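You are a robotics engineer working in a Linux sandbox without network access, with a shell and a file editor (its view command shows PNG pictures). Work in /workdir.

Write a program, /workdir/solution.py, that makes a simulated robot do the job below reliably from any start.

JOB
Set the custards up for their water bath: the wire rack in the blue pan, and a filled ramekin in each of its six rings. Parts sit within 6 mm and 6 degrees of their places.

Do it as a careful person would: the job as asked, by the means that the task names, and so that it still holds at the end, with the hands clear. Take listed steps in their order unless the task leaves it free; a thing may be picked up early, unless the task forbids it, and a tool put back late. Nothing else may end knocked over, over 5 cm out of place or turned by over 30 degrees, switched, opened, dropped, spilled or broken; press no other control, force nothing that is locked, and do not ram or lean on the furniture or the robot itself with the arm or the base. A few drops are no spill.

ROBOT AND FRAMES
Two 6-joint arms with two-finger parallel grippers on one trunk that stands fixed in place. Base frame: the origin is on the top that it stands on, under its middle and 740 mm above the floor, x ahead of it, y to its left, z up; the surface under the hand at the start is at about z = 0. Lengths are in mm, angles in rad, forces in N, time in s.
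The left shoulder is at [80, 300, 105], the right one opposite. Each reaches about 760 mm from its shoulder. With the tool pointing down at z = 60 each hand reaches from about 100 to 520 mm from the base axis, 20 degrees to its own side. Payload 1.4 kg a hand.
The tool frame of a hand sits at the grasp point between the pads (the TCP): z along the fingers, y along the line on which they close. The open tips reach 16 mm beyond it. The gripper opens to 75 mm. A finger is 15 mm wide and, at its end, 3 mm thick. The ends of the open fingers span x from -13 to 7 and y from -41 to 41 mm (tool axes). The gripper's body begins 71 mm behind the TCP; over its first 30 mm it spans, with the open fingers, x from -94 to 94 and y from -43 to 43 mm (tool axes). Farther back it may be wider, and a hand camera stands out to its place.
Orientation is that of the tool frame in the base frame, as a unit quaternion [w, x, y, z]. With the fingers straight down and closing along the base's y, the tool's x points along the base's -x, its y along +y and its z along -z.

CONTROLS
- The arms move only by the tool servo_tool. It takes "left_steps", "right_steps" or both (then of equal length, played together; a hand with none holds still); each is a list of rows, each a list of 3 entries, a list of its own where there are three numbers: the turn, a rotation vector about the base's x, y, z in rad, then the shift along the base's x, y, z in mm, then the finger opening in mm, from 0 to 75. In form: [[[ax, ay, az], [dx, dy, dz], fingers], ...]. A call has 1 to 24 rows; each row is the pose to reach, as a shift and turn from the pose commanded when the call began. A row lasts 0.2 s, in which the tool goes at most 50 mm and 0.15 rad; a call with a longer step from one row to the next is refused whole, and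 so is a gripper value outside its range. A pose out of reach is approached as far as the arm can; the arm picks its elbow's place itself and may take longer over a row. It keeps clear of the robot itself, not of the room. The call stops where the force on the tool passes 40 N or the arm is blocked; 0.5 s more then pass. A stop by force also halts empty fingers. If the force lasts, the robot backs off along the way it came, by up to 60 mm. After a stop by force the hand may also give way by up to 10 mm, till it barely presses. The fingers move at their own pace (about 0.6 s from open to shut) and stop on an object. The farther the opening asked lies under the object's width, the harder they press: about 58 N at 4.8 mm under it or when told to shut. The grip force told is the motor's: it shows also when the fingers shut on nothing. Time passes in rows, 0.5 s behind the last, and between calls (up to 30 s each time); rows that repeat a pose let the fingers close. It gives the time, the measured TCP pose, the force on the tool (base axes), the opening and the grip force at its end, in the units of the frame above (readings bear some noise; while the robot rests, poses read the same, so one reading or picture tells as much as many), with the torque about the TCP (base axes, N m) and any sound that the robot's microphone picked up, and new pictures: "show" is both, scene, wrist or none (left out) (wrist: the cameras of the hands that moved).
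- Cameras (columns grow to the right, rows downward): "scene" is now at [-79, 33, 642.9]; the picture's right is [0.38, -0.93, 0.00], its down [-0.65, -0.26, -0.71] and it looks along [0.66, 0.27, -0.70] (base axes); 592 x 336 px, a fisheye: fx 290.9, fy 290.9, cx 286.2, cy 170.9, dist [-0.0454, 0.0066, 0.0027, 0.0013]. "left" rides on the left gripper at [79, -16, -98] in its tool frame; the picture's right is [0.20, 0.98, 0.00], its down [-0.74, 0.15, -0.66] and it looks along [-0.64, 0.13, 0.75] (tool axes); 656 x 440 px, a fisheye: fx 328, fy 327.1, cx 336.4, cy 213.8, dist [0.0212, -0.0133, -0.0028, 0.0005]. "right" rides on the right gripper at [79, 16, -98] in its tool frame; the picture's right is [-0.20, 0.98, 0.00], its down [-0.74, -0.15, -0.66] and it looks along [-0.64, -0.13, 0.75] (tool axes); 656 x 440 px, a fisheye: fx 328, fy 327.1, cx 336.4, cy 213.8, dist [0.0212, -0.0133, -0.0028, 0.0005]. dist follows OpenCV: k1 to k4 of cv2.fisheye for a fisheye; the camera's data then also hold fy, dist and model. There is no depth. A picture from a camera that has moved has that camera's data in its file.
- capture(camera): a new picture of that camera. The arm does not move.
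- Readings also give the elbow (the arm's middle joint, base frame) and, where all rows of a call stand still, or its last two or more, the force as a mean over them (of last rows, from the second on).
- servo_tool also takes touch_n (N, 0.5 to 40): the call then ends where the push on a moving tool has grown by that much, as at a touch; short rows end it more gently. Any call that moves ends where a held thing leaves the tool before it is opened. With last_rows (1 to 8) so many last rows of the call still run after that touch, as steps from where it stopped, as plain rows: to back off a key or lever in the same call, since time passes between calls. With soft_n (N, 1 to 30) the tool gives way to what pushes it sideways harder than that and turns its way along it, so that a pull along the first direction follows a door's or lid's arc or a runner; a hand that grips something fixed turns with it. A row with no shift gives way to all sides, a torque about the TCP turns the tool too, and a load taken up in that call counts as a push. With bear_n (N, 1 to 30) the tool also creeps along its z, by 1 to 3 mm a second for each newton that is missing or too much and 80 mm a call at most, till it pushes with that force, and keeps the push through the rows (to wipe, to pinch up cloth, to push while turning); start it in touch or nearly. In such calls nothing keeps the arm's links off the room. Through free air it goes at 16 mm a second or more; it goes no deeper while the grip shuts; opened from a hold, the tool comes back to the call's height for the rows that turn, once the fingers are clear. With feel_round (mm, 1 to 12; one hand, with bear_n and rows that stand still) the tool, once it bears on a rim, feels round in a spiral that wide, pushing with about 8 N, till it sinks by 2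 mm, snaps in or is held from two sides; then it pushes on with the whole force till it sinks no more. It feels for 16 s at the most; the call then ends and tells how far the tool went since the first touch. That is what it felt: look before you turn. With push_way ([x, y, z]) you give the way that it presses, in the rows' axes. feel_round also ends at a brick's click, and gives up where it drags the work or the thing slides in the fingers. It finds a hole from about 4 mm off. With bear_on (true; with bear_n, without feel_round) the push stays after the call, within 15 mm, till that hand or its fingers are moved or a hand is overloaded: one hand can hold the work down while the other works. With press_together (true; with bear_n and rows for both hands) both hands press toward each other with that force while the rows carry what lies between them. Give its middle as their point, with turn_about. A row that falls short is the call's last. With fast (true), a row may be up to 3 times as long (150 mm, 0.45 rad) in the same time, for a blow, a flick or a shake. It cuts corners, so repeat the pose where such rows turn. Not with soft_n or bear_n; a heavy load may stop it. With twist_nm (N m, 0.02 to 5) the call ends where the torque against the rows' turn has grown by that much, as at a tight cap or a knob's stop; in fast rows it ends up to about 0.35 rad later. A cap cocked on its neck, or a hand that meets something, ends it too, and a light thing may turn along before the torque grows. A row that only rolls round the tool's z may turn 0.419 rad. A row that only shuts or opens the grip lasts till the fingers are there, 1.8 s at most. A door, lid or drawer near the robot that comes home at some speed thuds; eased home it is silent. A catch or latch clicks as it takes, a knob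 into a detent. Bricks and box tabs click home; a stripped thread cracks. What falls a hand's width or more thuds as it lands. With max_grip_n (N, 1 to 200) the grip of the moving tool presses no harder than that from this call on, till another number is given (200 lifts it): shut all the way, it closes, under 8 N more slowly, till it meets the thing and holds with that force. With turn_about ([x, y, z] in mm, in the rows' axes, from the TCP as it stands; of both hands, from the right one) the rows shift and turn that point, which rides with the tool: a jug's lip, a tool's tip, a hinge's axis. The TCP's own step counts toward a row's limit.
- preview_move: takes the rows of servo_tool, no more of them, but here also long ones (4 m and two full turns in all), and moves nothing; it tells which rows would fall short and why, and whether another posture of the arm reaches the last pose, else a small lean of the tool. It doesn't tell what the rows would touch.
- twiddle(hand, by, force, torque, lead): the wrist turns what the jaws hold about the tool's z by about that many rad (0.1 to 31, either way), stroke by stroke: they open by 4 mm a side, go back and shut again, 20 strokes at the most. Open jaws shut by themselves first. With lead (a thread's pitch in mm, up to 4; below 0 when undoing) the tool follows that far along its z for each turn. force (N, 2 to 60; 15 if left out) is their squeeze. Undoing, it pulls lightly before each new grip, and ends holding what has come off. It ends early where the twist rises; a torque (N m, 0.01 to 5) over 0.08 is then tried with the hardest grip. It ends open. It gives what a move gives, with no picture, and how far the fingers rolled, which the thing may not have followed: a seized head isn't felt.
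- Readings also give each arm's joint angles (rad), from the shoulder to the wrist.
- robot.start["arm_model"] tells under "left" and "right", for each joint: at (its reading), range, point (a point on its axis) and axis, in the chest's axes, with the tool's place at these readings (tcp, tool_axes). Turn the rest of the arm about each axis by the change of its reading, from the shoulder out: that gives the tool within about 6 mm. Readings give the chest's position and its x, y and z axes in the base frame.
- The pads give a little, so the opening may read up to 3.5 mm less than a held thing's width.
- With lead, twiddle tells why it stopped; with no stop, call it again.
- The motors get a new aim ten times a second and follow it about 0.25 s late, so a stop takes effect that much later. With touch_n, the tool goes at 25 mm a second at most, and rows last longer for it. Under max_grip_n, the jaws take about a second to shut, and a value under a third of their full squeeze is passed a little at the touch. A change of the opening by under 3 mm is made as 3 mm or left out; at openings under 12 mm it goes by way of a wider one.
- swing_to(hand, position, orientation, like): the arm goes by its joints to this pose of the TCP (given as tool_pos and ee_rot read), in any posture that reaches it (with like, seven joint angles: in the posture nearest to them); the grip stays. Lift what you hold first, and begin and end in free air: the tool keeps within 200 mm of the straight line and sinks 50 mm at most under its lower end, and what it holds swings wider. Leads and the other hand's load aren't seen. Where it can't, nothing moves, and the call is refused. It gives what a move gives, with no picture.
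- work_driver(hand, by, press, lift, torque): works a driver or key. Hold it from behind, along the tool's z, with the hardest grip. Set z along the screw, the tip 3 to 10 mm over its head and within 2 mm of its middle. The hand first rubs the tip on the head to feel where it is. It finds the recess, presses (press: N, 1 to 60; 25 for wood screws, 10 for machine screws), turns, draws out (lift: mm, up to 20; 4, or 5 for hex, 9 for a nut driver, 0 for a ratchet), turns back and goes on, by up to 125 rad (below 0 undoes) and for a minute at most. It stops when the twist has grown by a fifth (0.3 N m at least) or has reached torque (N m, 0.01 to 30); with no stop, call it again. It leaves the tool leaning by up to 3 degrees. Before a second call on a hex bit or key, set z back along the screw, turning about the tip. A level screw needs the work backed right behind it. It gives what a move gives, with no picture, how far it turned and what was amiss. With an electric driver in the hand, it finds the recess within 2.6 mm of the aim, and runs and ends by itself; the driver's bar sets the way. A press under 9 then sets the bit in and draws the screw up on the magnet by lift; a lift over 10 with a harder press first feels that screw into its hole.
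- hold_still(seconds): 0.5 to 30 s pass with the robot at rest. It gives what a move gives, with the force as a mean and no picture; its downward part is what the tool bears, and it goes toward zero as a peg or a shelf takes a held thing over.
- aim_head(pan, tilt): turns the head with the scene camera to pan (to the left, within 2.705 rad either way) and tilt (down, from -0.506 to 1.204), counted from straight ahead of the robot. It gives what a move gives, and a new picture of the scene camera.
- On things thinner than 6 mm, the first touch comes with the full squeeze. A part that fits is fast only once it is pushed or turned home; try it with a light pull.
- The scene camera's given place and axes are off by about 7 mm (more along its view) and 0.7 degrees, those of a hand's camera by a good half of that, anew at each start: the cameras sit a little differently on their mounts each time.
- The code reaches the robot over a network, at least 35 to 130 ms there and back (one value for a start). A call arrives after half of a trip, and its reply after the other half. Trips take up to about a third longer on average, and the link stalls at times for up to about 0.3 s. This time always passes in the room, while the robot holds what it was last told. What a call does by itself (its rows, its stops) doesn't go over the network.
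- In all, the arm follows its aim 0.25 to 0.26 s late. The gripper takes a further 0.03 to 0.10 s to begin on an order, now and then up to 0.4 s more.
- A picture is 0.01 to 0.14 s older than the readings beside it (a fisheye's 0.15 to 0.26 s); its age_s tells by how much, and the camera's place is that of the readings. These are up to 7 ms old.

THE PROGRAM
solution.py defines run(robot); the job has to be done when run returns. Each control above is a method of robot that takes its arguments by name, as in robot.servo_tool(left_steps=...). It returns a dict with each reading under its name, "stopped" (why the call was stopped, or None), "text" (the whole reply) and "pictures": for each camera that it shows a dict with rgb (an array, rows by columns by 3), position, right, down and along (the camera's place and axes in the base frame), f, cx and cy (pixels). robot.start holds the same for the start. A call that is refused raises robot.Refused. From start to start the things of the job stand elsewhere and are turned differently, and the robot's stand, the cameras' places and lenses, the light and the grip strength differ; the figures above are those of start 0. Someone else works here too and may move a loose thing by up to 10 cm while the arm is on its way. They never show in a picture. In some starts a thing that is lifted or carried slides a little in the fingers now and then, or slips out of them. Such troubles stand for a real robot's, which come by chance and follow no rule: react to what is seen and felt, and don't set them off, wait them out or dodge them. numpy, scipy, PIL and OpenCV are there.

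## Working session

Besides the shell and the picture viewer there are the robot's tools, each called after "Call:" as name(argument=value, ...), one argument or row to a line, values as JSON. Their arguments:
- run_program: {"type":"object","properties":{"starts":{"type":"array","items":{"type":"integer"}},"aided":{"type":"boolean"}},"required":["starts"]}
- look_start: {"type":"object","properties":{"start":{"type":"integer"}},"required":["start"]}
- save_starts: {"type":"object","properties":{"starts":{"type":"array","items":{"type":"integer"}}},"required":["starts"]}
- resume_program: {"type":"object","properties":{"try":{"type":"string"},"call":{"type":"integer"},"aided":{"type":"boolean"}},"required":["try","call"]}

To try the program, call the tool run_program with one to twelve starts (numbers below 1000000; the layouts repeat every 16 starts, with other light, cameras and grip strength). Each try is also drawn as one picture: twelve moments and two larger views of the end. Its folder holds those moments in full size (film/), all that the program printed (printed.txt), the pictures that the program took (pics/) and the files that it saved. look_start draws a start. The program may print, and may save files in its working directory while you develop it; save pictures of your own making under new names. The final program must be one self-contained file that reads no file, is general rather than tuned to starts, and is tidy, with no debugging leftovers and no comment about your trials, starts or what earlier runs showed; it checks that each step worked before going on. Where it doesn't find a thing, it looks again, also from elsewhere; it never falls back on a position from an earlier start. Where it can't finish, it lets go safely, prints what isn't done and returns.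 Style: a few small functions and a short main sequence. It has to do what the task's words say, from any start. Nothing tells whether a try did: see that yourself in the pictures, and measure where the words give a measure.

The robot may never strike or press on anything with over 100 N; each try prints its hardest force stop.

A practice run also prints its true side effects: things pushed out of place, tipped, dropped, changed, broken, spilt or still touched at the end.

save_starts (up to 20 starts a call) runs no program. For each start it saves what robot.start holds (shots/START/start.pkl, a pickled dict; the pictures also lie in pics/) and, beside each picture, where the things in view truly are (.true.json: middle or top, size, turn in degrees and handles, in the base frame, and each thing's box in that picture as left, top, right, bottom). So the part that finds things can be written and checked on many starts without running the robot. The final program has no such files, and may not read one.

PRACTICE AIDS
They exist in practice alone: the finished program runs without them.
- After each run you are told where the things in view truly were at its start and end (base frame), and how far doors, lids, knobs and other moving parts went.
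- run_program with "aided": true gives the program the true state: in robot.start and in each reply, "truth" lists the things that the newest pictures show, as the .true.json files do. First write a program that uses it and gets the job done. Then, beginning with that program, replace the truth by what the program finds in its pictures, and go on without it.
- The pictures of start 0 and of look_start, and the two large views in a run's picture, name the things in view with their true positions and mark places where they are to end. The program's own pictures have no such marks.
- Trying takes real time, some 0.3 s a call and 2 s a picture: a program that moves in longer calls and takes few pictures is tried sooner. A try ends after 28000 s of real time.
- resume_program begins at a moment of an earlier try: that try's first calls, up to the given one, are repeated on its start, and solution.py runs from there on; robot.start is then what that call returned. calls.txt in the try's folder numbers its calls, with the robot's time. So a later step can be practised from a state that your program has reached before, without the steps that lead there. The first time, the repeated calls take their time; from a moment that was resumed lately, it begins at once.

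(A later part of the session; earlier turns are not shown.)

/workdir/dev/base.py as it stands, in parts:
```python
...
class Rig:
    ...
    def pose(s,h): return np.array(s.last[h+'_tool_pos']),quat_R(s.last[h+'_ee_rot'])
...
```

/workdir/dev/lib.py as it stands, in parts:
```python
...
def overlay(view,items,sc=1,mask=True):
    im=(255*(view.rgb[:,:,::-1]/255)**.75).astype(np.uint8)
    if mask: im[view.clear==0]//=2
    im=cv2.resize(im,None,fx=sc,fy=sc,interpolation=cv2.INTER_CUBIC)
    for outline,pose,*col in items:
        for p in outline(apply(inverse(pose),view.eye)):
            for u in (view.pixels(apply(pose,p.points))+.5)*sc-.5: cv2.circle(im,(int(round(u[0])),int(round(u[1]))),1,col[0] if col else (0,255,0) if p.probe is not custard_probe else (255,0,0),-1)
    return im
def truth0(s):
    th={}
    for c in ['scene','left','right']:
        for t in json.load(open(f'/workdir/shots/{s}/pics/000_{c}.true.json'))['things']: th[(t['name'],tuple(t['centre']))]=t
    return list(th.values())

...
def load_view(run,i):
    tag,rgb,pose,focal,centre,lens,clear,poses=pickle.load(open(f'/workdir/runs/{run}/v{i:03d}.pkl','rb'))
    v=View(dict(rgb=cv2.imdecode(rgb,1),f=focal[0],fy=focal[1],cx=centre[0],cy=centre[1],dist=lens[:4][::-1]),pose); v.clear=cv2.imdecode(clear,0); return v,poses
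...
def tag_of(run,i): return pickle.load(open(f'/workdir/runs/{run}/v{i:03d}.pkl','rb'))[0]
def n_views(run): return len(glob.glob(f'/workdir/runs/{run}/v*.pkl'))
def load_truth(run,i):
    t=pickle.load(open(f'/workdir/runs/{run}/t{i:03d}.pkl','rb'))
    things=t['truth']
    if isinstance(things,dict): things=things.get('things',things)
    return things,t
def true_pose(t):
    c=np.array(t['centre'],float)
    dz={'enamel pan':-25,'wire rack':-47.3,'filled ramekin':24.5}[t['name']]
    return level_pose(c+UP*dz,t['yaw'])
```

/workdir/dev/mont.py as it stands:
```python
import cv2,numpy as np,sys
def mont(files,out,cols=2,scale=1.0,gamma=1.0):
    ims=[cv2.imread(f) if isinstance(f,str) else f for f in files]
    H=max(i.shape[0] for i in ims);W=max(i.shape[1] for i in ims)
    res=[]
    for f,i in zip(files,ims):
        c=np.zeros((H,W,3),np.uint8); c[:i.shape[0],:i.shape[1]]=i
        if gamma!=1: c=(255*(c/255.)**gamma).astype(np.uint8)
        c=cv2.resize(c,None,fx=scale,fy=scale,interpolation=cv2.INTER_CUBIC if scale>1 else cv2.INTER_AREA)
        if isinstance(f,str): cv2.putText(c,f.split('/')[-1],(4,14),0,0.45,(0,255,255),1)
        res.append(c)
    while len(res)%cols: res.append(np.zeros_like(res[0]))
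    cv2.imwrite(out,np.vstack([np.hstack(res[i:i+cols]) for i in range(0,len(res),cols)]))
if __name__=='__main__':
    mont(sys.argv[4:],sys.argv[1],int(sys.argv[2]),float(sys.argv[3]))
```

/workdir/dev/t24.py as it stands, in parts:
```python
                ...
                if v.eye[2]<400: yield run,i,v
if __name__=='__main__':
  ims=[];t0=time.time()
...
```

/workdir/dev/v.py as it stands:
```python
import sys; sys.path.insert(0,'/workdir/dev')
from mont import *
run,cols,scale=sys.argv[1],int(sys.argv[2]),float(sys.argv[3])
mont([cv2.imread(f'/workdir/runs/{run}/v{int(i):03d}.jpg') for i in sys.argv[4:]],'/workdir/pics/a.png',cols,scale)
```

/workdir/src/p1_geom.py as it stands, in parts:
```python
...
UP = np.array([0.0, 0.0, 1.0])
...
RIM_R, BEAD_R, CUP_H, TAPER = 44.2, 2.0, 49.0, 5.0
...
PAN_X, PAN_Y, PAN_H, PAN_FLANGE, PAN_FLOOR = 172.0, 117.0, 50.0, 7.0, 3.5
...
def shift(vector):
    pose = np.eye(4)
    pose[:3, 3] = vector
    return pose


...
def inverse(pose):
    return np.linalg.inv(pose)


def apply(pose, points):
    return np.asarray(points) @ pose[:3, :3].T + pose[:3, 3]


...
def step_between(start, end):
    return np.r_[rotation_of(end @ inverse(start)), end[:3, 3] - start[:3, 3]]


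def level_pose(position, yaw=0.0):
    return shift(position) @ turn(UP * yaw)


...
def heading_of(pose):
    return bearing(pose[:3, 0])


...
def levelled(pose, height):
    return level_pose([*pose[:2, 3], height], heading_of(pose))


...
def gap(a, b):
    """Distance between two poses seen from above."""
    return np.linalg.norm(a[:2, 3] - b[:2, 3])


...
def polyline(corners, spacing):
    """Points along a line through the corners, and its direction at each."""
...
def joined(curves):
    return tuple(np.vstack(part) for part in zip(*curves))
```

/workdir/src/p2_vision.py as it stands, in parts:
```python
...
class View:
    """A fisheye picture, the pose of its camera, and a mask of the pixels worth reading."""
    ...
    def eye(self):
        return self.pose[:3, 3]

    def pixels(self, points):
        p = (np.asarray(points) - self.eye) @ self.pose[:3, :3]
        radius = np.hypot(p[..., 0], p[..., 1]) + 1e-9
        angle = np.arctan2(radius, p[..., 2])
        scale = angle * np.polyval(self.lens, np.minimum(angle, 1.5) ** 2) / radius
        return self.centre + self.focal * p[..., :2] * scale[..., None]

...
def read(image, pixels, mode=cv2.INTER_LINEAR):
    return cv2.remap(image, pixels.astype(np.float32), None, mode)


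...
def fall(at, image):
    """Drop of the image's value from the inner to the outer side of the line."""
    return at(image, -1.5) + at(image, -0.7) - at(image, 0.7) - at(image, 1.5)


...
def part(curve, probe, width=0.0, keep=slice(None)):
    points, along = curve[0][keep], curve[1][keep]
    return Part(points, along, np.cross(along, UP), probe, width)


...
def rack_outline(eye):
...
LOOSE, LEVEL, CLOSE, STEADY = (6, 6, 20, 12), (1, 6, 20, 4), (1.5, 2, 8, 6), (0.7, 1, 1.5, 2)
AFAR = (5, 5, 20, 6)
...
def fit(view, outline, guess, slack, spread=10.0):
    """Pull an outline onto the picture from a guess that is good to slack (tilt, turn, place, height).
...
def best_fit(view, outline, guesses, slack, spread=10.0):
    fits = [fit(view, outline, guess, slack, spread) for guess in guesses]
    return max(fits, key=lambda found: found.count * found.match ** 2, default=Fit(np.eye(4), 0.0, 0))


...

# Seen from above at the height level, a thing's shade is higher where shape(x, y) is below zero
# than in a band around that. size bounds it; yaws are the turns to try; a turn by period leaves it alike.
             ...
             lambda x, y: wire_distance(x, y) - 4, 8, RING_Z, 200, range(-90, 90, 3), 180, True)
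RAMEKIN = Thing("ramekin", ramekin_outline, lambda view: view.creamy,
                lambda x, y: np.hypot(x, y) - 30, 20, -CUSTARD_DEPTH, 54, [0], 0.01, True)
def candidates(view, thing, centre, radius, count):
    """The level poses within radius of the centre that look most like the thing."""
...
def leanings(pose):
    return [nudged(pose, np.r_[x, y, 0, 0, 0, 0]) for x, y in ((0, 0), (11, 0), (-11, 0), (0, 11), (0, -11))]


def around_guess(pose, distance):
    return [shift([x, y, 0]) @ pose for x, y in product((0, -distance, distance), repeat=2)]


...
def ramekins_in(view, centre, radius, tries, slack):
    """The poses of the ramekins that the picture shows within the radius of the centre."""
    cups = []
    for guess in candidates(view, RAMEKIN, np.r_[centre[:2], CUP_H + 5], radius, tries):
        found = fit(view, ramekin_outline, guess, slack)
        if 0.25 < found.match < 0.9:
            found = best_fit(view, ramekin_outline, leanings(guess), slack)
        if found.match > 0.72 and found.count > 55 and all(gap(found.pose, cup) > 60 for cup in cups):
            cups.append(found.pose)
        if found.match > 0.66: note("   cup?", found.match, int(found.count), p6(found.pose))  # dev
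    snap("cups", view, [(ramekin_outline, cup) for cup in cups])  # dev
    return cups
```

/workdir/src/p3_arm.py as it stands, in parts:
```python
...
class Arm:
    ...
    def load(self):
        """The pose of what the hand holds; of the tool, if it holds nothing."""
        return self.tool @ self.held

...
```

View /workdir/pics/a.png

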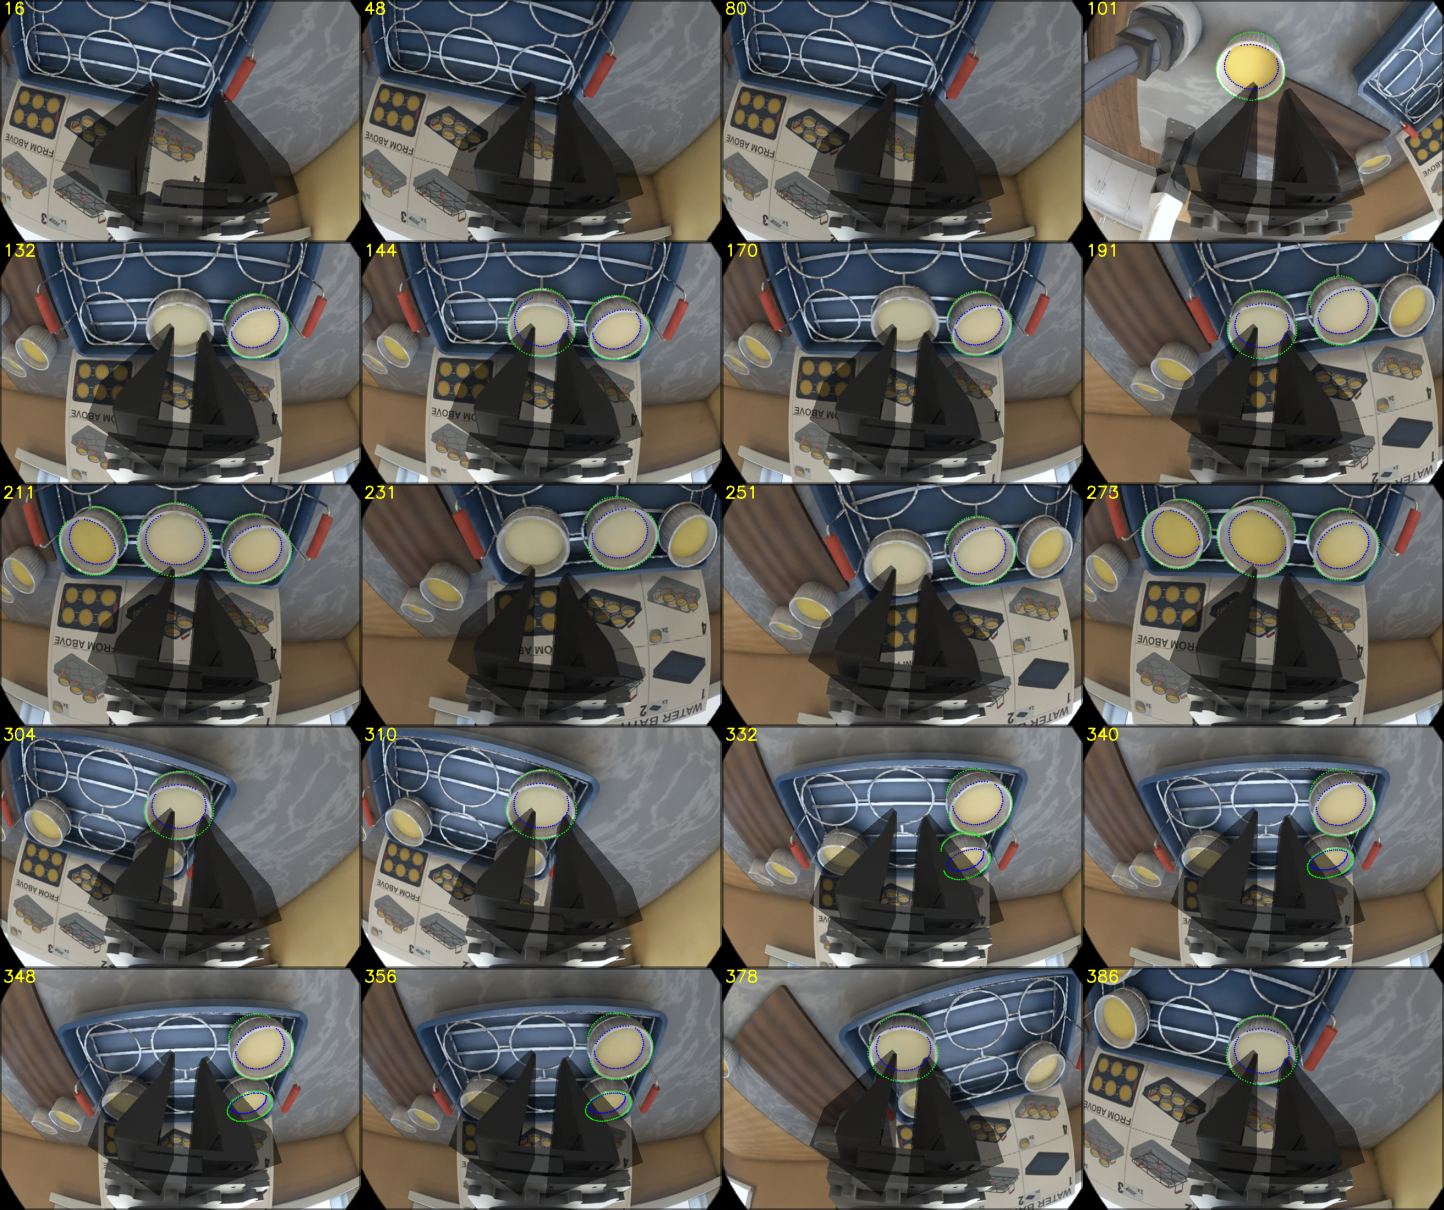

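```bash
cd /workdir && export OMP_NUM_THREADS=1 && cat > dev/t25.py <<'E'
exec(open('/workdir/dev/lib.py').read())
import time
note=lambda *a:None
np.set_printoptions(precision=1)
ims=[]
for i in (132,170,231,251,191,101):
    v,_=load_view('015_start4',i)
    c=v.eye+v.pose[:3,2]*(v.eye[2]-50)/-v.pose[2,2]*0.75
    for name,shade in (('raw',lambda v:v.creamy),('clip',lambda v:np.maximum(v.creamy,np.percentile(v.creamy[v.clear>0],60))),('clip75',lambda v:np.maximum(v.creamy,np.percentile(v.creamy[v.clear>0],75)))):
        cs=candidates(v,RAMEKIN._replace(shade=shade),np.r_[c[:2],CUP_H+5],170,4)
        out=[]
        for g in cs:
            f=fit(v,ramekin_outline,g,LOOSE)
            out.append((round(f.match,2),int(f.count),np.round(f.pose[:3,3]-g[:3,3]).tolist()))
        print(i,name,out)
    s=v.creamy; ims.append(cv2.applyColorMap(np.uint8(np.clip((s-1.5)/2.5,0,1)*255),cv2.COLORMAP_JET))
mont(ims,'pics/a.png',3,0.7)
E
python3 dev/t25.py
```

```text
132 raw [(np.float64(0.96), 127, [2.0, -19.0, 8.0]), (np.float64(0.63), 67, [3.0, 0.0, 10.0]), (np.float64(0.48), 38, [-23.0, -9.0, 21.0]), (np.float32(0.59), 27, [-2.0, -3.0, -3.0])]
132 clip [(np.float64(0.96), 127, [-4.0, -10.0, 8.0]), (np.float64(0.87), 83, [-6.0, -2.0, 10.0]), (np.float32(0.63), 29, [-2.0, -0.0, -3.0]), (np.float32(0.39), 24, [-8.0, 6.0, 2.0])]
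132 clip75 [(np.float64(0.96), 127, [-7.0, -13.0, 8.0]), (np.float64(0.87), 83, [-6.0, 1.0, 10.0]), (np.float32(0.39), 24, [-8.0, 6.0, 2.0]), (np.float32(0.64), 29, [1.0, -0.0, -1.0])]
170 raw [(np.float64(0.96), 125, [8.0, -13.0, 8.0]), (np.float64(0.4), 46, [1.0, 3.0, 7.0]), (np.float64(0.43), 42, [-14.0, -8.0, 3.0]), (np.float64(0.53), 69, [-40.0, -4.0, 28.0])]
170 clip [(np.float64(0.96), 126, [-3.0, -10.0, 8.0]), (np.float64(0.52), 54, [-14.0, 4.0, 17.0]), (np.float32(0.54), 31, [4.0, 1.0, 1.0]), (np.float32(0.58), 27, [-0.0, -1.0, -0.0])]
170 clip75 [(np.float64(0.96), 126, [-9.0, -13.0, 8.0]), (np.float64(0.85), 86, [-4.0, 2.0, 8.0]), (np.float32(0.54), 31, [4.0, 1.0, 1.0]), (np.float32(0.66), 31, [1.0, -1.0, -1.0])]
231 raw [(np.float32(0.6), 35, [-6.0, 4.0, -1.0]), (np.float64(0.6), 80, [-2.0, 0.0, 22.0]), (np.float64(0.66), 84, [5.0, -10.0, 13.0]), (np.float64(0.57), 41, [2.0, 5.0, -5.0])]
231 clip [(np.float32(0.63), 37, [-6.0, 1.0, -0.0]), (np.float64(0.88), 113, [-10.0, -10.0, 9.0]), (np.float64(0.93), 114, [-4.0, 6.0, 9.0]), (np.float64(0.53), 39, [4.0, 2.0, -4.0])]
231 clip75 [(np.float32(0.63), 37, [-6.0, 1.0, -0.0]), (np.float64(0.88), 113, [-13.0, -10.0, 9.0]), (np.float64(0.93), 114, [-4.0, 6.0, 9.0]), (np.float64(0.53), 39, [4.0, 2.0, -4.0])]
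251 raw [(np.float64(0.53), 61, [-4.0, 12.0, 8.0]), (np.float64(0.69), 89, [-10.0, -12.0, 24.0]), (np.float64(0.68), 29, [2.0, 4.0, -4.0]), (np.float64(0.42), 56, [-26.0, -2.0, 11.0])]
251 clip [(np.float64(0.93), 123, [-4.0, -9.0, 8.0]), (np.float64(0.9), 91, [-4.0, 4.0, 9.0]), (np.float64(0.68), 29, [5.0, 1.0, -3.0]), (np.float32(0.47), 17, [-2.0, 2.0, -1.0])]
251 clip75 [(np.float64(0.93), 123, [-4.0, -9.0, 8.0]), (np.float64(0.9), 91, [-4.0, 7.0, 9.0]), (np.float64(0.68), 29, [3.0, 1.0, -4.0]), (np.float32(0.47), 17, [-2.0, 2.0, -1.0])]
191 raw [(np.float64(0.47), 51, [-3.0, 11.0, 9.0]), (np.float64(0.65), 89, [-8.0, -12.0, 23.0]), (np.float64(0.39), 51, [-19.0, 1.0, 10.0]), (np.float64(0.58), 47, [-33.0, -8.0, 27.0])]
191 clip [(np.float64(0.91), 119, [-3.0, -8.0, 8.0]), (np.float64(0.91), 84, [-2.0, 6.0, 10.0]), (np.float64(0.7), 25, [1.0, 3.0, -1.0]), (np.float64(0.49), 18, [-4.0, -1.0, -1.0])]
191 clip75 [(np.float64(0.91), 119, [-6.0, -11.0, 8.0]), (np.float64(0.92), 85, [-5.0, 6.0, 10.0]), (np.float64(0.49), 18, [-4.0, -1.0, -1.0]), (np.float64(0.71), 25, [3.0, 1.0, -1.0])]
101 raw [(np.float64(1.0), 118, [7.0, -3.0, -2.0]), (np.float64(0.21), 12, [12.0, 6.0, 1.0]), (np.float64(0.15), 15, [8.0, 1.0, 3.0]), (np.float64(0.14), 18, [6.0, 1.0, -2.0])]
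101 clip [(np.float64(1.0), 118, [7.0, -3.0, -2.0]), (np.float64(1.0), 118, [-11.0, 39.0, -2.0]), (np.float64(0.2), 27, [7.0, 5.0, 7.0]), (np.float64(1.0), 116, [-38.0, -6.0, -2.0])]
101 clip75 [(np.float64(1.0), 118, [7.0, -3.0, -2.0]), (np.float64(1.0), 118, [-11.0, 39.0, -2.0]), (np.float64(1.0), 116, [-38.0, -6.0, -2.0]), (np.float64(0.11), 15, [-14.0, 31.0, 26.0])]
```

View /workdir/pics/a.png

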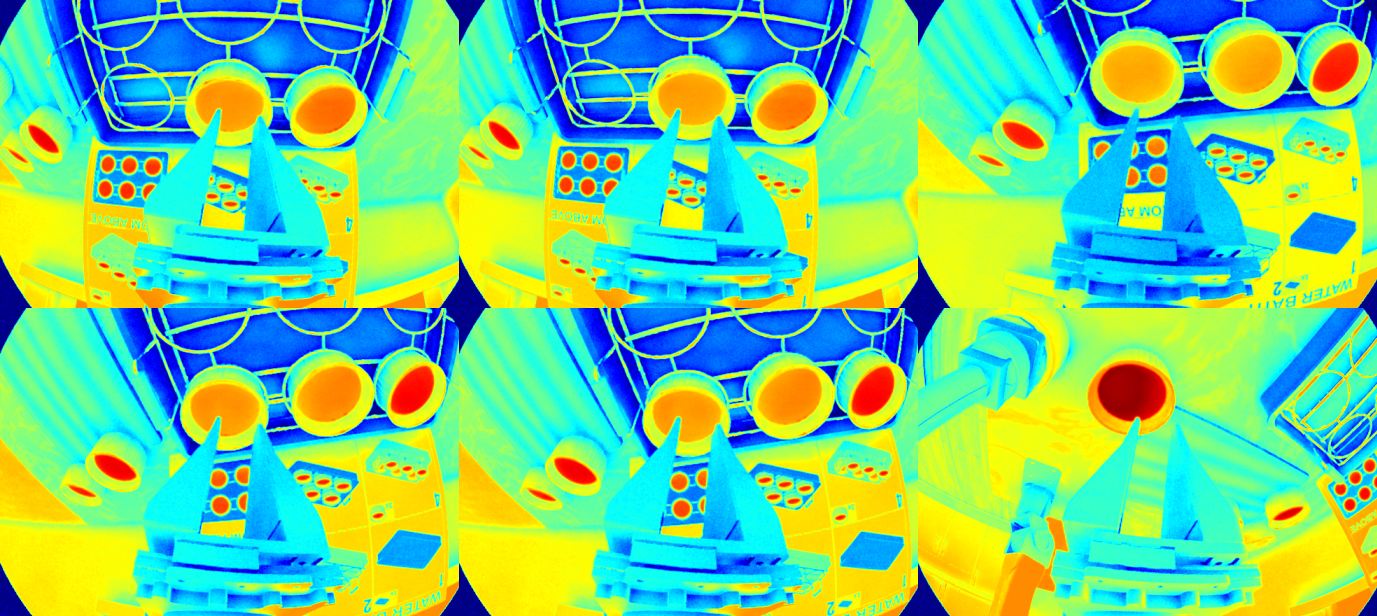

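```bash
cd /workdir && export OMP_NUM_THREADS=1 && python3 - <<'E'
import re
f='src/p2_vision.py'; s=open(f).read()
s=s.replace('''# Seen from above at the height level''','''def creamy_patches(view):
    return np.maximum(view.creamy, np.percentile(view.creamy[view.clear > 0], 70))


# Seen from above at the height level''')
s=s.replace('ramekin_outline, lambda view: view.creamy,','ramekin_outline, creamy_patches,')
s=s.replace('found = best_fit(view, ramekin_outline, leanings(guess), slack)','found = best_fit(view, ramekin_outline, leanings(guess) + around_guess(guess, 9)[1:], slack)')
open(f,'w').write(s)
E
cat > dev/t26.py <<'E'
exec(open('/workdir/dev/lib.py').read())
import time
log=[]
note=lambda *a:log.append(a)
np.set_printoptions(precision=1)
for s in map(int,sys.argv[1:]):
    st=pickle.load(open(f'shots/{s}/start.pkl','rb'))
    v=View(st['pictures']['scene']); t0=time.time(); log.clear()
    cups=ramekins_in(v,np.array([350.,50]),480,20,AFAR)
    tr=[t for t in truth0(s) if t['name']=='filled ramekin']
    T=[true_pose(t) for t in tr]
    out=[]
    for t,p in zip(tr,T):
        c=min(cups,key=partial(gap,p)); px=v.pixels(p[:3,3])
        out.append(f"{gap(c,p):.0f}" if gap(c,p)<45 else f"MISS{p[:2,3]}px{px.round()}tilt{t['tilt']}")
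    false=[(a[1].round(2),a[2],a[3][:3]) for a in log if min(np.linalg.norm(a[3][:2]-p[:2,3]) for p in T)>45]
    good=[f"{a[1]:.2f}/{a[2]}" for a in log if min(np.linalg.norm(a[3][:2]-p[:2,3]) for p in T)<45]
    print(s,round(time.time()-t0,1),out,good,'FALSE',false)
E
python3 dev/t26.py 0 1 2 3 4 5 6 7 > /tmp/a & python3 dev/t26.py 8 9 10 11 12 13 14 15 > /tmp/b; wait; cat /tmp/a /tmp/b
```

```text
0 3.4 ['13', '11', '15', '3', '10', '12'] ['1.00/134', '1.00/128', '1.00/131', '1.00/133', '0.97/127', '0.99/131'] FALSE [(np.float32(0.69), 90, array([ 532.2, -392.4,   52.8])), (np.float32(0.71), 92, array([606.3, 248.5,  52.2]))]
1 3.0 ['13', '19', '22', '13', '20', '22'] ['0.99/133', '0.98/130', '1.00/132', '0.97/129', '0.90/115', '0.97/129'] FALSE []
2 3.3 ['24', '25', '28', '14', '22', '28'] ['1.00/134', '0.99/133', '0.90/117', '0.96/122', '0.98/131', '1.00/132'] FALSE [(np.float32(0.68), 86, array([643.7, 104.9,  54.5])), (np.float32(0.66), 83, array([645.4,  63.4,  54.4])), (np.float32(0.68), 78, array([627.2, 236.3,  52.8]))]
3 4.0 ['4', '6', '11', '6', '9', '8'] ['1.00/131', '1.00/129', '0.97/129', '0.95/126', '0.98/130', '0.94/124', '0.94/125'] FALSE [(np.float32(0.66), 84, array([616.9, 121.4,  54.5])), (np.float32(0.66), 83, array([618. ,  81.1,  54.3])), (np.float32(0.67), 87, array([608.9, 252.1,  52.1]))]
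4 2.5 ['22', '14', '20', '15', '12', '14'] ['0.92/122', '1.00/132', '0.99/131', '0.97/129', '0.82/103', '1.00/131'] FALSE []
5 4.2 ['9', '8', '13', '8', '9', '5'] ['1.00/132', '0.98/130', '0.98/131', '0.92/123', '0.89/118', '0.89/112', '0.98/130'] FALSE [(np.float32(0.66), 83, array([609.6, 136.6,  54.1]))]
6 2.4 ['8', '9', '6', '3', '7', '10'] ['1.00/132', '1.00/134', '1.00/130', '0.98/126', '0.95/125', '0.89/117'] FALSE []
7 4.3 ['9', '11', '13', '6', '8', '12'] ['1.00/133', '1.00/133', '1.00/133', '0.91/120', '1.00/133', '1.00/132'] FALSE [(np.float32(0.69), 88, array([566. ,  70.9,  54.4])), (np.float32(0.66), 84, array([566.4,  27.3,  54.3])), (np.float32(0.71), 91, array([555.7, 201.7,  52.7]))]
8 3.2 ['6', '17', '20', '12', '18', '15'] ['0.98/128', '0.99/127', '0.98/129', '0.99/130', '0.87/116', '0.90/115', '0.97/127'] FALSE []
9 2.5 ['9', '7', '7', '6', '5', '6'] ['1.00/131', '1.00/133', '0.98/129', '0.97/128', '0.95/126', '0.97/129'] FALSE [(np.float32(0.66), 84, array([608.4,  75.9,  54.6]))]
10 3.6 ['5', '1', '3', '4', '2', '4'] ['1.00/134', '1.00/130', '0.95/123', '0.93/120', '0.98/119', '0.92/123', '0.97/116'] FALSE []
11 2.8 ['5', '3', '10', '7', '6', '7'] ['1.00/134', '1.00/133', '0.98/130', '1.00/131', '1.00/132', '0.92/116'] FALSE [(np.float32(0.7), 88, array([562.5,  30.4,  54.3])), (np.float32(0.68), 86, array([562.5,  74.4,  54.3])), (np.float32(0.69), 90, array([555.1, 205.7,  52.5]))]
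12 3.8 ['10', '5', '15', '10', '13', '13'] ['1.00/134', '1.00/133', '0.99/130', '0.97/129', '0.86/115', '0.86/115', '0.98/130'] FALSE [(np.float32(0.67), 87, array([623.8, 121.8,  54.3])), (np.float32(0.67), 85, array([624.6,  79.5,  54.7]))]
13 3.0 ['9', '7', '3', '8', '9', '9'] ['1.00/132', '1.00/133', '1.00/134', '0.94/121', '0.97/130', '0.97/129'] FALSE [(np.float32(0.66), 85, array([581.8, 138.5,  52.1]))]
14 4.0 ['3', '3', '6', '10', '6', '12'] ['1.00/134', '1.00/128', '0.99/130', '0.90/119', '0.99/129', '0.85/107', '1.00/128'] FALSE [(np.float32(0.66), 84, array([610.4,  99. ,  54.4]))]
15 4.0 ['16', '18', '18', '11', '16', '14'] ['1.00/131', '1.00/130', '1.00/134', '0.99/133', '0.94/118', '0.99/130'] FALSE [(np.float32(0.68), 88, array([622.5, 101.3,  53. ])), (np.float32(0.73), 94, array([ 561.2, -392.8,   54.2]))]
```

```bash
cd /workdir && export OMP_NUM_THREADS=1 && sed -i 's/found.match > 0.72 and found.count > 55/found.match > 0.78 and found.count > 55/' src/p2_vision.py && python3 - <<'E'
exec(open('/workdir/dev/lib.py').read())
for r in ['016_start4','016_start1','016_start6','015_start4','013_start0','013_start3','013_start4','014_start4','012_start3','011_start0','011_start1','011_start2','011_start3','011_start4','011_start5']:
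    print(r,n_views(r),[ i for i in range(n_views(r)) if tag_of(r,i)=='pan'], os.path.exists(f'runs/{r}/t000.pkl'))
E
grep -nE "^(pan|RACK|SETB|   search pan)" runs/016_start6/log.txt runs/016_start1/log.txt runs/016_start4/log.txt | cut -c1-170; python3 dev/v.py 016_start6 2 1.0 8 9 10 11
```

```text
016_start4 82 [9, 11] True
016_start1 76 [9, 11, 21, 23] True
016_start6 43 [9, 11, 20, 22, 31, 33, 42] True
015_start4 415 [9, 11] False
013_start0 76 [] False
013_start3 75 [] False
013_start4 78 [] False
014_start4 15 [9, 11, 13] False
012_start3 15 [9, 11, 13] False
011_start0 31 [] False
011_start1 0 [] False
011_start2 39 [] False
011_start3 39 [] False
011_start4 39 [] False
011_start5 36 [] False
runs/016_start6/log.txt:41:pan 0.83 94 [394.3 226.1  -4.4   0.8  -0.3 -85.4] d [ 0.3  0.8  4.9 -3.8  0.6 -4.4]
runs/016_start6/log.txt:47:   search pan 0.72 67 -> 0.83 77
runs/016_start6/log.txt:49:pan 0.83 77 [384.7 206.9  -6.3  -0.   -0.1 -85.8] d [ -0.2  -0.8  -0.4  -9.6 -19.1  -1.9]
runs/016_start6/log.txt:60:SETBACK 61.5 the rack has caught on the pan's rim
runs/016_start6/log.txt:108:pan 0.83 93 [394.5 226.1  -4.4   0.5  -0.3 -85.6] d [ 0.3  0.5  4.5 -2.6  0.3 -4.4]
runs/016_start6/log.txt:115:   search pan 0.7 65 -> 0.86 82
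runs/016_start6/log.txt:117:pan 0.86 82 [384.2 209.3  -6.   -0.   -0.  -85.8] d [ -0.3  -0.5  -0.2 -10.3 -16.8  -1.6]
runs/016_start6/log.txt:130:SETBACK 152.0 the rack has caught on the pan's rim
runs/016_start6/log.txt:178:   search pan 0.61 69 -> 0.61 69
runs/016_start6/log.txt:180:pan 0.61 69 [393.  242.6  -3.8   0.2   0.  -85.9] d [-0.   0.2  4.  -3.9 17.4 -3.8]
runs/016_start6/log.txt:185:   search pan 0.58 52 -> 0.84 78
runs/016_start6/log.txt:187:pan 0.84 78 [385.2 206.3  -6.6  -0.   -0.4 -86. ] d [  0.4  -0.3  -0.1  -7.9 -36.4  -2.7]
runs/016_start6/log.txt:198:SETBACK 239.6 the rack has caught on the pan's rim
runs/016_start6/log.txt:243:   search pan 0.57 67 -> 0.64 61
runs/016_start6/log.txt:245:pan 0.57 67 [393.4 242.   -3.7   0.2   0.1 -85.8] d [-0.   0.2  4.3 -3.2 16.1 -3.7]
runs/016_start6/log.txt:246:SETBACK 304.9 cannot see the pan
runs/016_start1/log.txt:39:   search pan 0.53 63 -> 0.75 87
runs/016_start1/log.txt:41:pan 0.75 87 [375.4 228.2   0.3   0.3   0.6 -88.5] d [ -0.6   0.3   1.2 -14.4  13.5   0.3]
runs/016_start1/log.txt:47:   search pan 0.79 76 -> 0.88 86
runs/016_start1/log.txt:49:pan 0.79 76 [371.7 228.1  -4.    1.2   0.1 -88.4] d [ 0.5  0.8  0.  -3.7 -0.1 -4.3]
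runs/016_start1/log.txt:68:RACK MISS 0.95 [-0.   0.  -0.3 -2.   5.6  3.1] 0.26 2.99
runs/016_start1/log.txt:69:SETBACK 72.4 the rack does not sit in the middle of the pan
runs/016_start1/log.txt:79:RACK MISS 0.96 [-0.   0.  -0.4 -2.5  5.6  3.1] 0.25 2.57
runs/016_start1/log.txt:95:   search pan 0.63 75 -> 0.87 106
runs/016_start1/log.txt:97:pan 0.87 106 [376.6 225.2  -0.4   0.1   0.1 -87.9] d [ -0.1   0.1   1.6 -13.2   9.4  -0.4]
runs/016_start1/log.txt:103:pan 0.86 82 [372.8 224.7  -2.    0.9   0.4 -88.3] d [-0.3  0.8 -0.4 -3.9 -0.5 -1.6]
runs/016_start1/log.txt:122:RACK MISS 0.97 [-0.   0.  -0.2 -1.   0.8  3.1] 0.4 2.19
runs/016_start1/log.txt:198:SETBACK 185.5 a ramekin has caught on its ring
runs/016_start1/log.txt:283:SETBACK 268.6 a ramekin has caught on its ring
runs/016_start1/log.txt:370:SETBACK 353.1 a ramekin has caught on its ring
runs/016_start4/log.txt:43:pan 0.88 98 [390.4 227.6   2.4   0.4   0.3 -89.9] d [ -0.3   0.4   1.  -14.2   1.8   2.4]
runs/016_start4/log.txt:51:pan 0.81 71 [389.5 226.8   1.9   0.5   0.6 -89.6] d [-0.3  0.1  0.4 -0.8 -0.8 -0.4]
runs/016_start4/log.txt:67:RACK MISS 0.93 [-0.   0.   0.3  2.7  1.9  3.2] 0.63 4.44
runs/016_start4/log.txt:139:SETBACK 128.1 a ramekin has caught on its ring
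runs/016_start4/log.txt:218:SETBACK 209.6 a ramekin has caught on its ring
runs/016_start4/log.txt:310:SETBACK 302.9 the ramekin does not sit right in ring 1
runs/016_start4/log.txt:381:SETBACK 363.4 stopped in row 3 (left hand): the force on the tool passed its limit at 40 N (the readings are from after the stop); the command
```

View /workdir/pics/a.png

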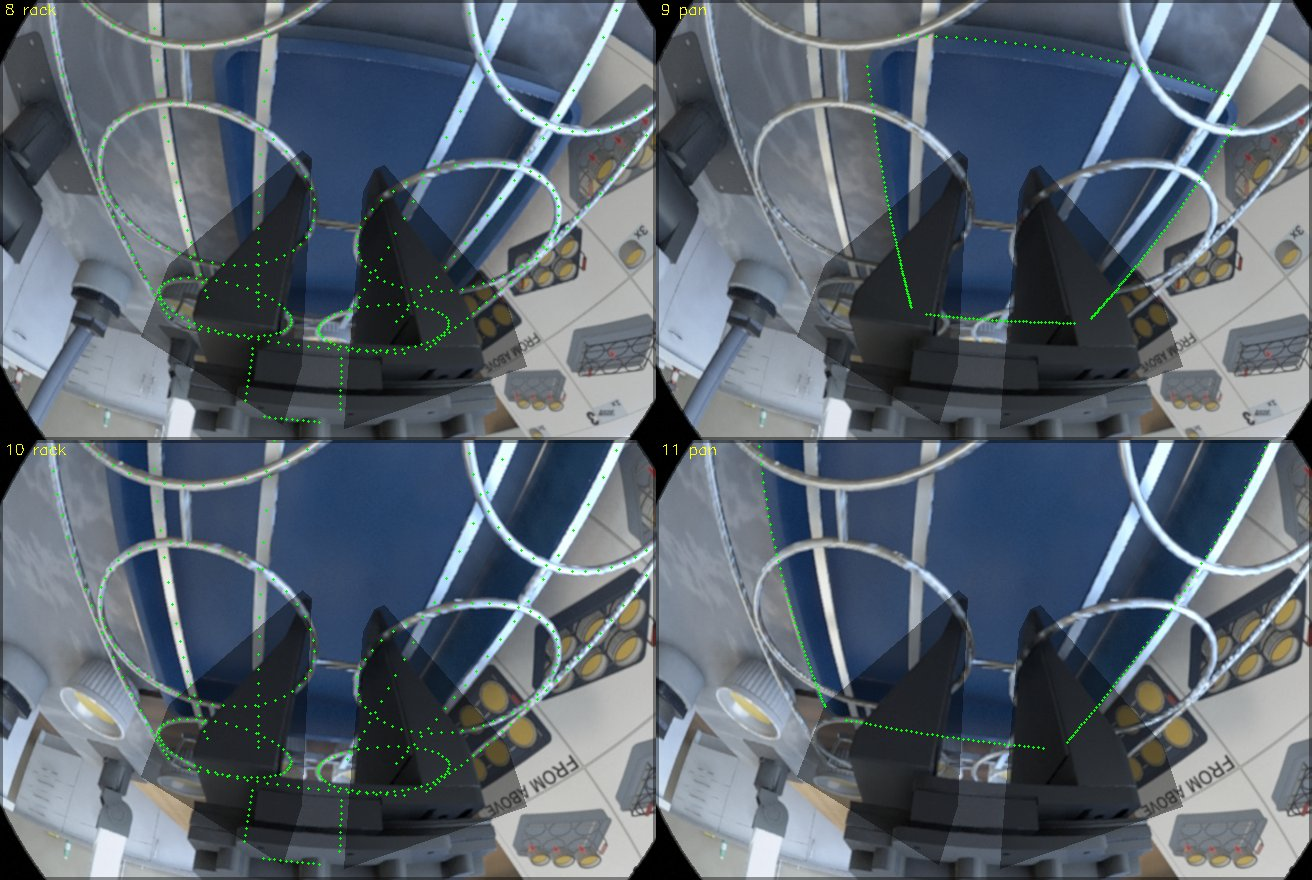

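```bash
cd /workdir && export OMP_NUM_THREADS=1 && cat > dev/t27.py <<'E'
exec(open('/workdir/dev/lib.py').read())
ims=[]
for run,i in (('016_start6',9),('016_start1',9),('016_start4',9),('014_start4',9),('012_start3',9)):
    v,p=load_view(run,i)
    print(apply(inverse(p[0]),v.eye))
    im=overlay(v,[],2,False)[0:240,300:1200]; ims.append(im)
    s=cv2.applyColorMap(np.uint8(np.clip((v.blue+0.2)/1.4,0,1)*255),cv2.COLORMAP_JET)
    ims.append(cv2.resize(s,None,fx=2,fy=2)[0:240,300:1200])
mont(ims,'pics/a.png',2,0.8)
E
python3 dev/t27.py
```

```text
[-228.97  -51.35  214.67]
[-208.69  -55.33  207.35]
[-224.44  -56.68  212.61]
[-209.23  -55.03  214.58]
[-207.22  -58.89  213.84]
```

View /workdir/pics/a.png

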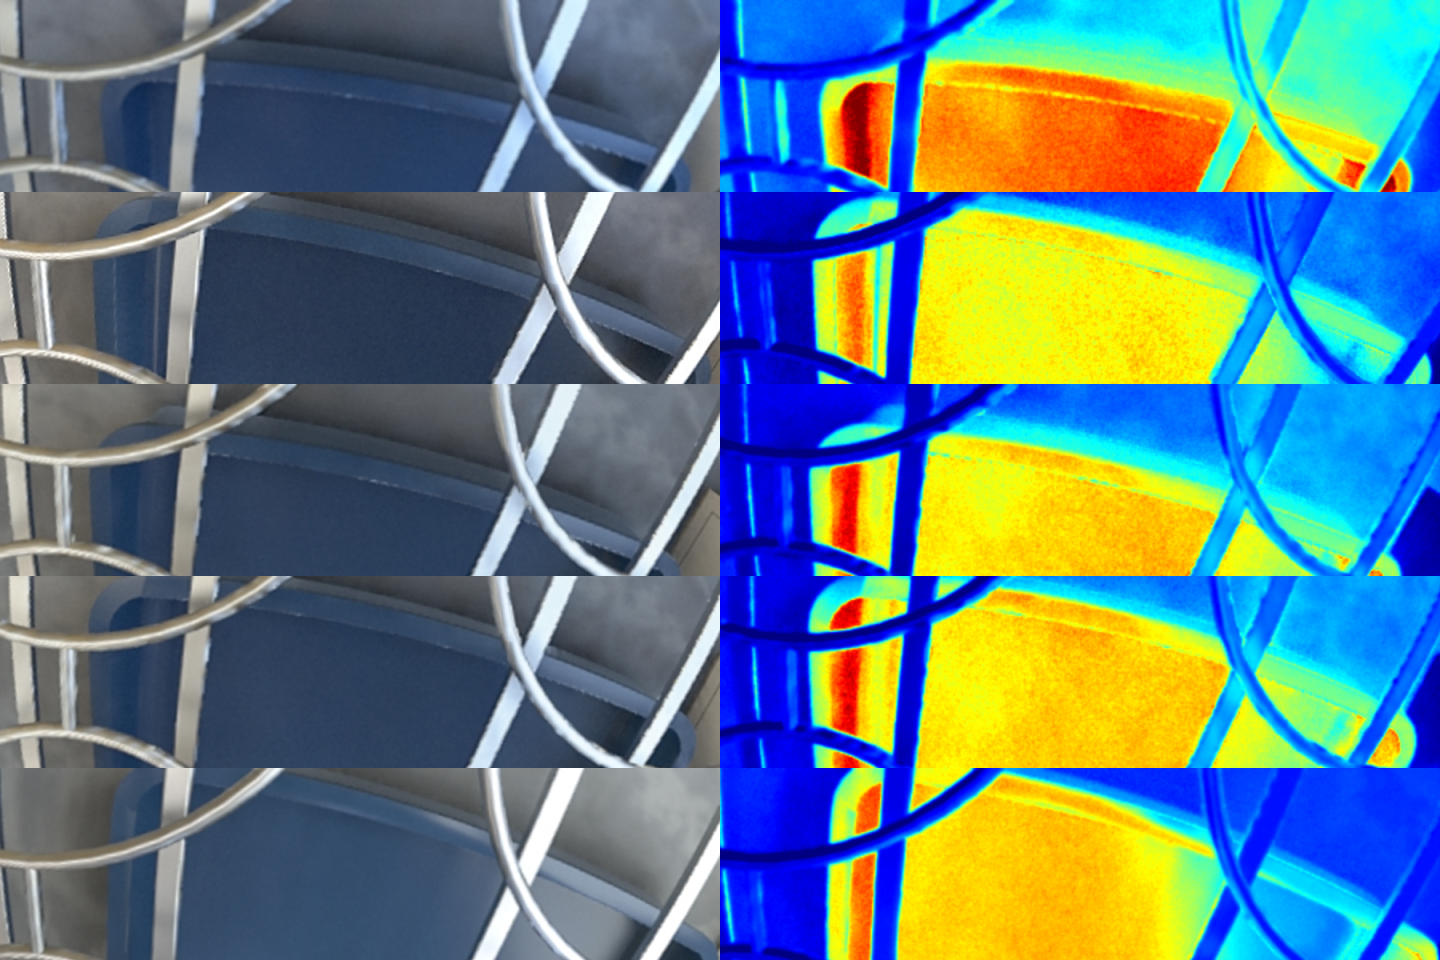

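```bash
cd /workdir && export OMP_NUM_THREADS=1 && cat > dev/t28.py <<'E'
exec(open('/workdir/dev/lib.py').read())
note=lambda *a:None
np.set_printoptions(precision=1)
def hide_rack(view,pose):
    for piece in rack_outline(None):
        points=apply(pose,piece.points); reach=apply(pose,piece.points+6*piece.along)-points
        widths=piece.width*view.focal[0]/np.linalg.norm(points-view.eye,axis=1)
        for a,b,w in zip(view.pixels(points-reach),view.pixels(points+reach),widths):
            cv2.line(view.clear,np.int32(a),np.int32(b),0,int(w+5))
def edge_probe(view,at,width):
    return np.linalg.norm(fall(at,view.tone),axis=2)/0.3
def blue_probe(view,at,width):
    return fall(at,view.blue)/0.2
def sides(x,y,z):
    s=[((x, 16 - y), (x, y - 16)), ((x - 16, y), (16 - x, y)),((-x, y - 16), (-x, 16 - y)), ((16 - x, -y), (x - 16, -y))]
    return joined([polyline([(*a, z), (*b, z)], 5) for a, b in s])
def make(inner=True,foot=0.2,probe=blue_probe,fl=7):
  def outline(eye):
    f=sides(PAN_X-5,PAN_Y-5,1)
    beyond=((eye-f[0])*np.cross(f[1],UP)).sum(axis=1)/(eye[2]-1)
    parts=[part(sides(PAN_X,PAN_Y,PAN_H-.5),probe,7),part(f,probe,7,beyond>foot)]
    if inner: parts.append(part(sides(PAN_X-fl,PAN_Y-fl,PAN_H),edge_probe))
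    return parts
  return outline
def samples():
    for run in ('016_start6','016_start1','016_start4'):
        for i in range(n_views(run)):
            if tag_of(run,i)=='pan':
                v,p=load_view(run,i); rack=load_view(run,i-1)[1][0]
                th,t=load_truth(run,i)
                tp=[x for x in th if x['name']=='enamel pan'][0]; tr=[x for x in th if x['name']=='wire rack'][0]
                d=np.array(tp['centre'])-tr['centre']
                c=apply(rack,[0,0,47.3])+d-UP*25
                true=level_pose(c,heading_of(rack)+(tp['yaw']-tr['yaw']+90)%180-90)
                yield run,i,v,rack,true
if __name__=='__main__':
  S=list(samples()); ims=[]
  for run,i,v,rack,true in S:
    hide_rack(v,rack)
    row=f"{run} {i:2d} z{true[2,3]:5.1f}"
    for name,o in (('old',pan_outline),('in+foot',make()),('foot',make(False))):
        f=best_fit(v,o,around_guess(shift([5,-6,0])@levelled(true,0),9),LEVEL,6)
        e=step_between(true,f.pose); row+=f" | {name} {f.match:.2f} {f.count:3.0f} {e[2:]}"
        if name=='in+foot': ims.append(overlay(v,[(o,f.pose)]))
    print(row)
  mont(ims[:2]+ims[7:9]+ims[11:13],'pics/a.png',2,1)
E
python3 dev/t28.py
```

```text
016_start6  9 z -3.2 | old 0.97  86 [ 0.1  5.1  5.7 -1.1] | in+foot 0.77 160 [-0.3  5.4 -6.  -0.4] | foot 0.92 114 [ 0.   5.7 -6.2  0.4]
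016_start6 11 z -2.9 | old 0.93  39 [ 0.2 -1.9 -2.5  2.6] | in+foot 0.78  90 [ -0.5  -3.9 -10.   -1.7] | foot 0.98  43 [ 0.1 -2.  -1.9  2.5]
016_start6 20 z -3.5 | old 0.99  84 [ 0.6  5.2  5.9 -0.8] | in+foot 0.77 158 [ 0.2  5.3 -5.9 -0.1] | foot 0.90 105 [ 0.5 11.5 -7.7 -4.4]
016_start6 22 z -3.6 | old 0.91  39 [ 0.1 -2.  -3.8  2.5] | in+foot 0.88  81 [-0.8 -1.3  1.1  3. ] | foot 0.93  41 [ 0.  -1.8 -1.4  3.1]
016_start6 31 z -2.5 | old 0.98  85 [ 0.7  5.4  5.1 -1.2] | in+foot 0.79 157 [ 0.4  5.6 -6.6 -0.6] | foot 0.93 109 [ 0.6 11.8 -7.8 -5.8]
016_start6 33 z -3.4 | old 0.91  37 [ 0.6 -0.9 -3.5  2.3] | in+foot 0.94  91 [ -0.1  -2.7 -12.6  -1.3] | foot 0.98  40 [ 0.4 -1.1 -3.5  2.3]
016_start6 42 z -3.2 | old 0.98  56 [ 0.4  4.7  4.8 -0.5] | in+foot 0.76 150 [ 0.3  4.8  4.  -1.2] | foot 0.89 109 [ 0.8  6.  -6.6  1.1]
016_start1  9 z -1.0 | old 0.97  96 [-0.5 -1.1  0.6  1.4] | in+foot 0.86 190 [-0.3 -0.6 -7.8 -0.4] | foot 0.98 126 [-0.5 -1.  -0.2  1.6]
016_start1 11 z -1.7 | old 1.00  43 [-1.3 -2.7 -6.4  1.1] | in+foot 0.89  78 [-1.5 -1.1 -4.1  1.6] | foot 0.98  43 [-1.1 -2.8 -6.9  0.9]
016_start1 21 z -1.7 | old 0.98  94 [-0.8 -0.6  1.2  1.4] | in+foot 0.91 190 [-0.8 -0.5 -0.4  1.2] | foot 0.98 118 [-0.7 -0.4  0.3  1.9]
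016_start1 23 z -1.9 | old 1.00  47 [-0.5 -3.  -5.3  1.3] | in+foot 0.89  82 [-0.6 -0.8 -0.2  2.4] | foot 0.98  46 [-0.4 -3.1 -5.7  1.1]
016_start4  9 z -0.5 | old 0.95  89 [-0.8 -0.3  2.2  2.8] | in+foot 0.87 174 [-0.9 -0.6  1.1  1.9] | foot 0.96 107 [ -0.8   5.2 -10.   -2.2]
016_start4 11 z  0.4 | old 1.00  43 [ 0.2 -1.4 -6.1 -0.3] | in+foot 0.99  83 [ -0.5  -1.1 -11.3  -0.5] | foot 1.00  43 [ 0.2 -1.5 -6.4 -0.5]
```

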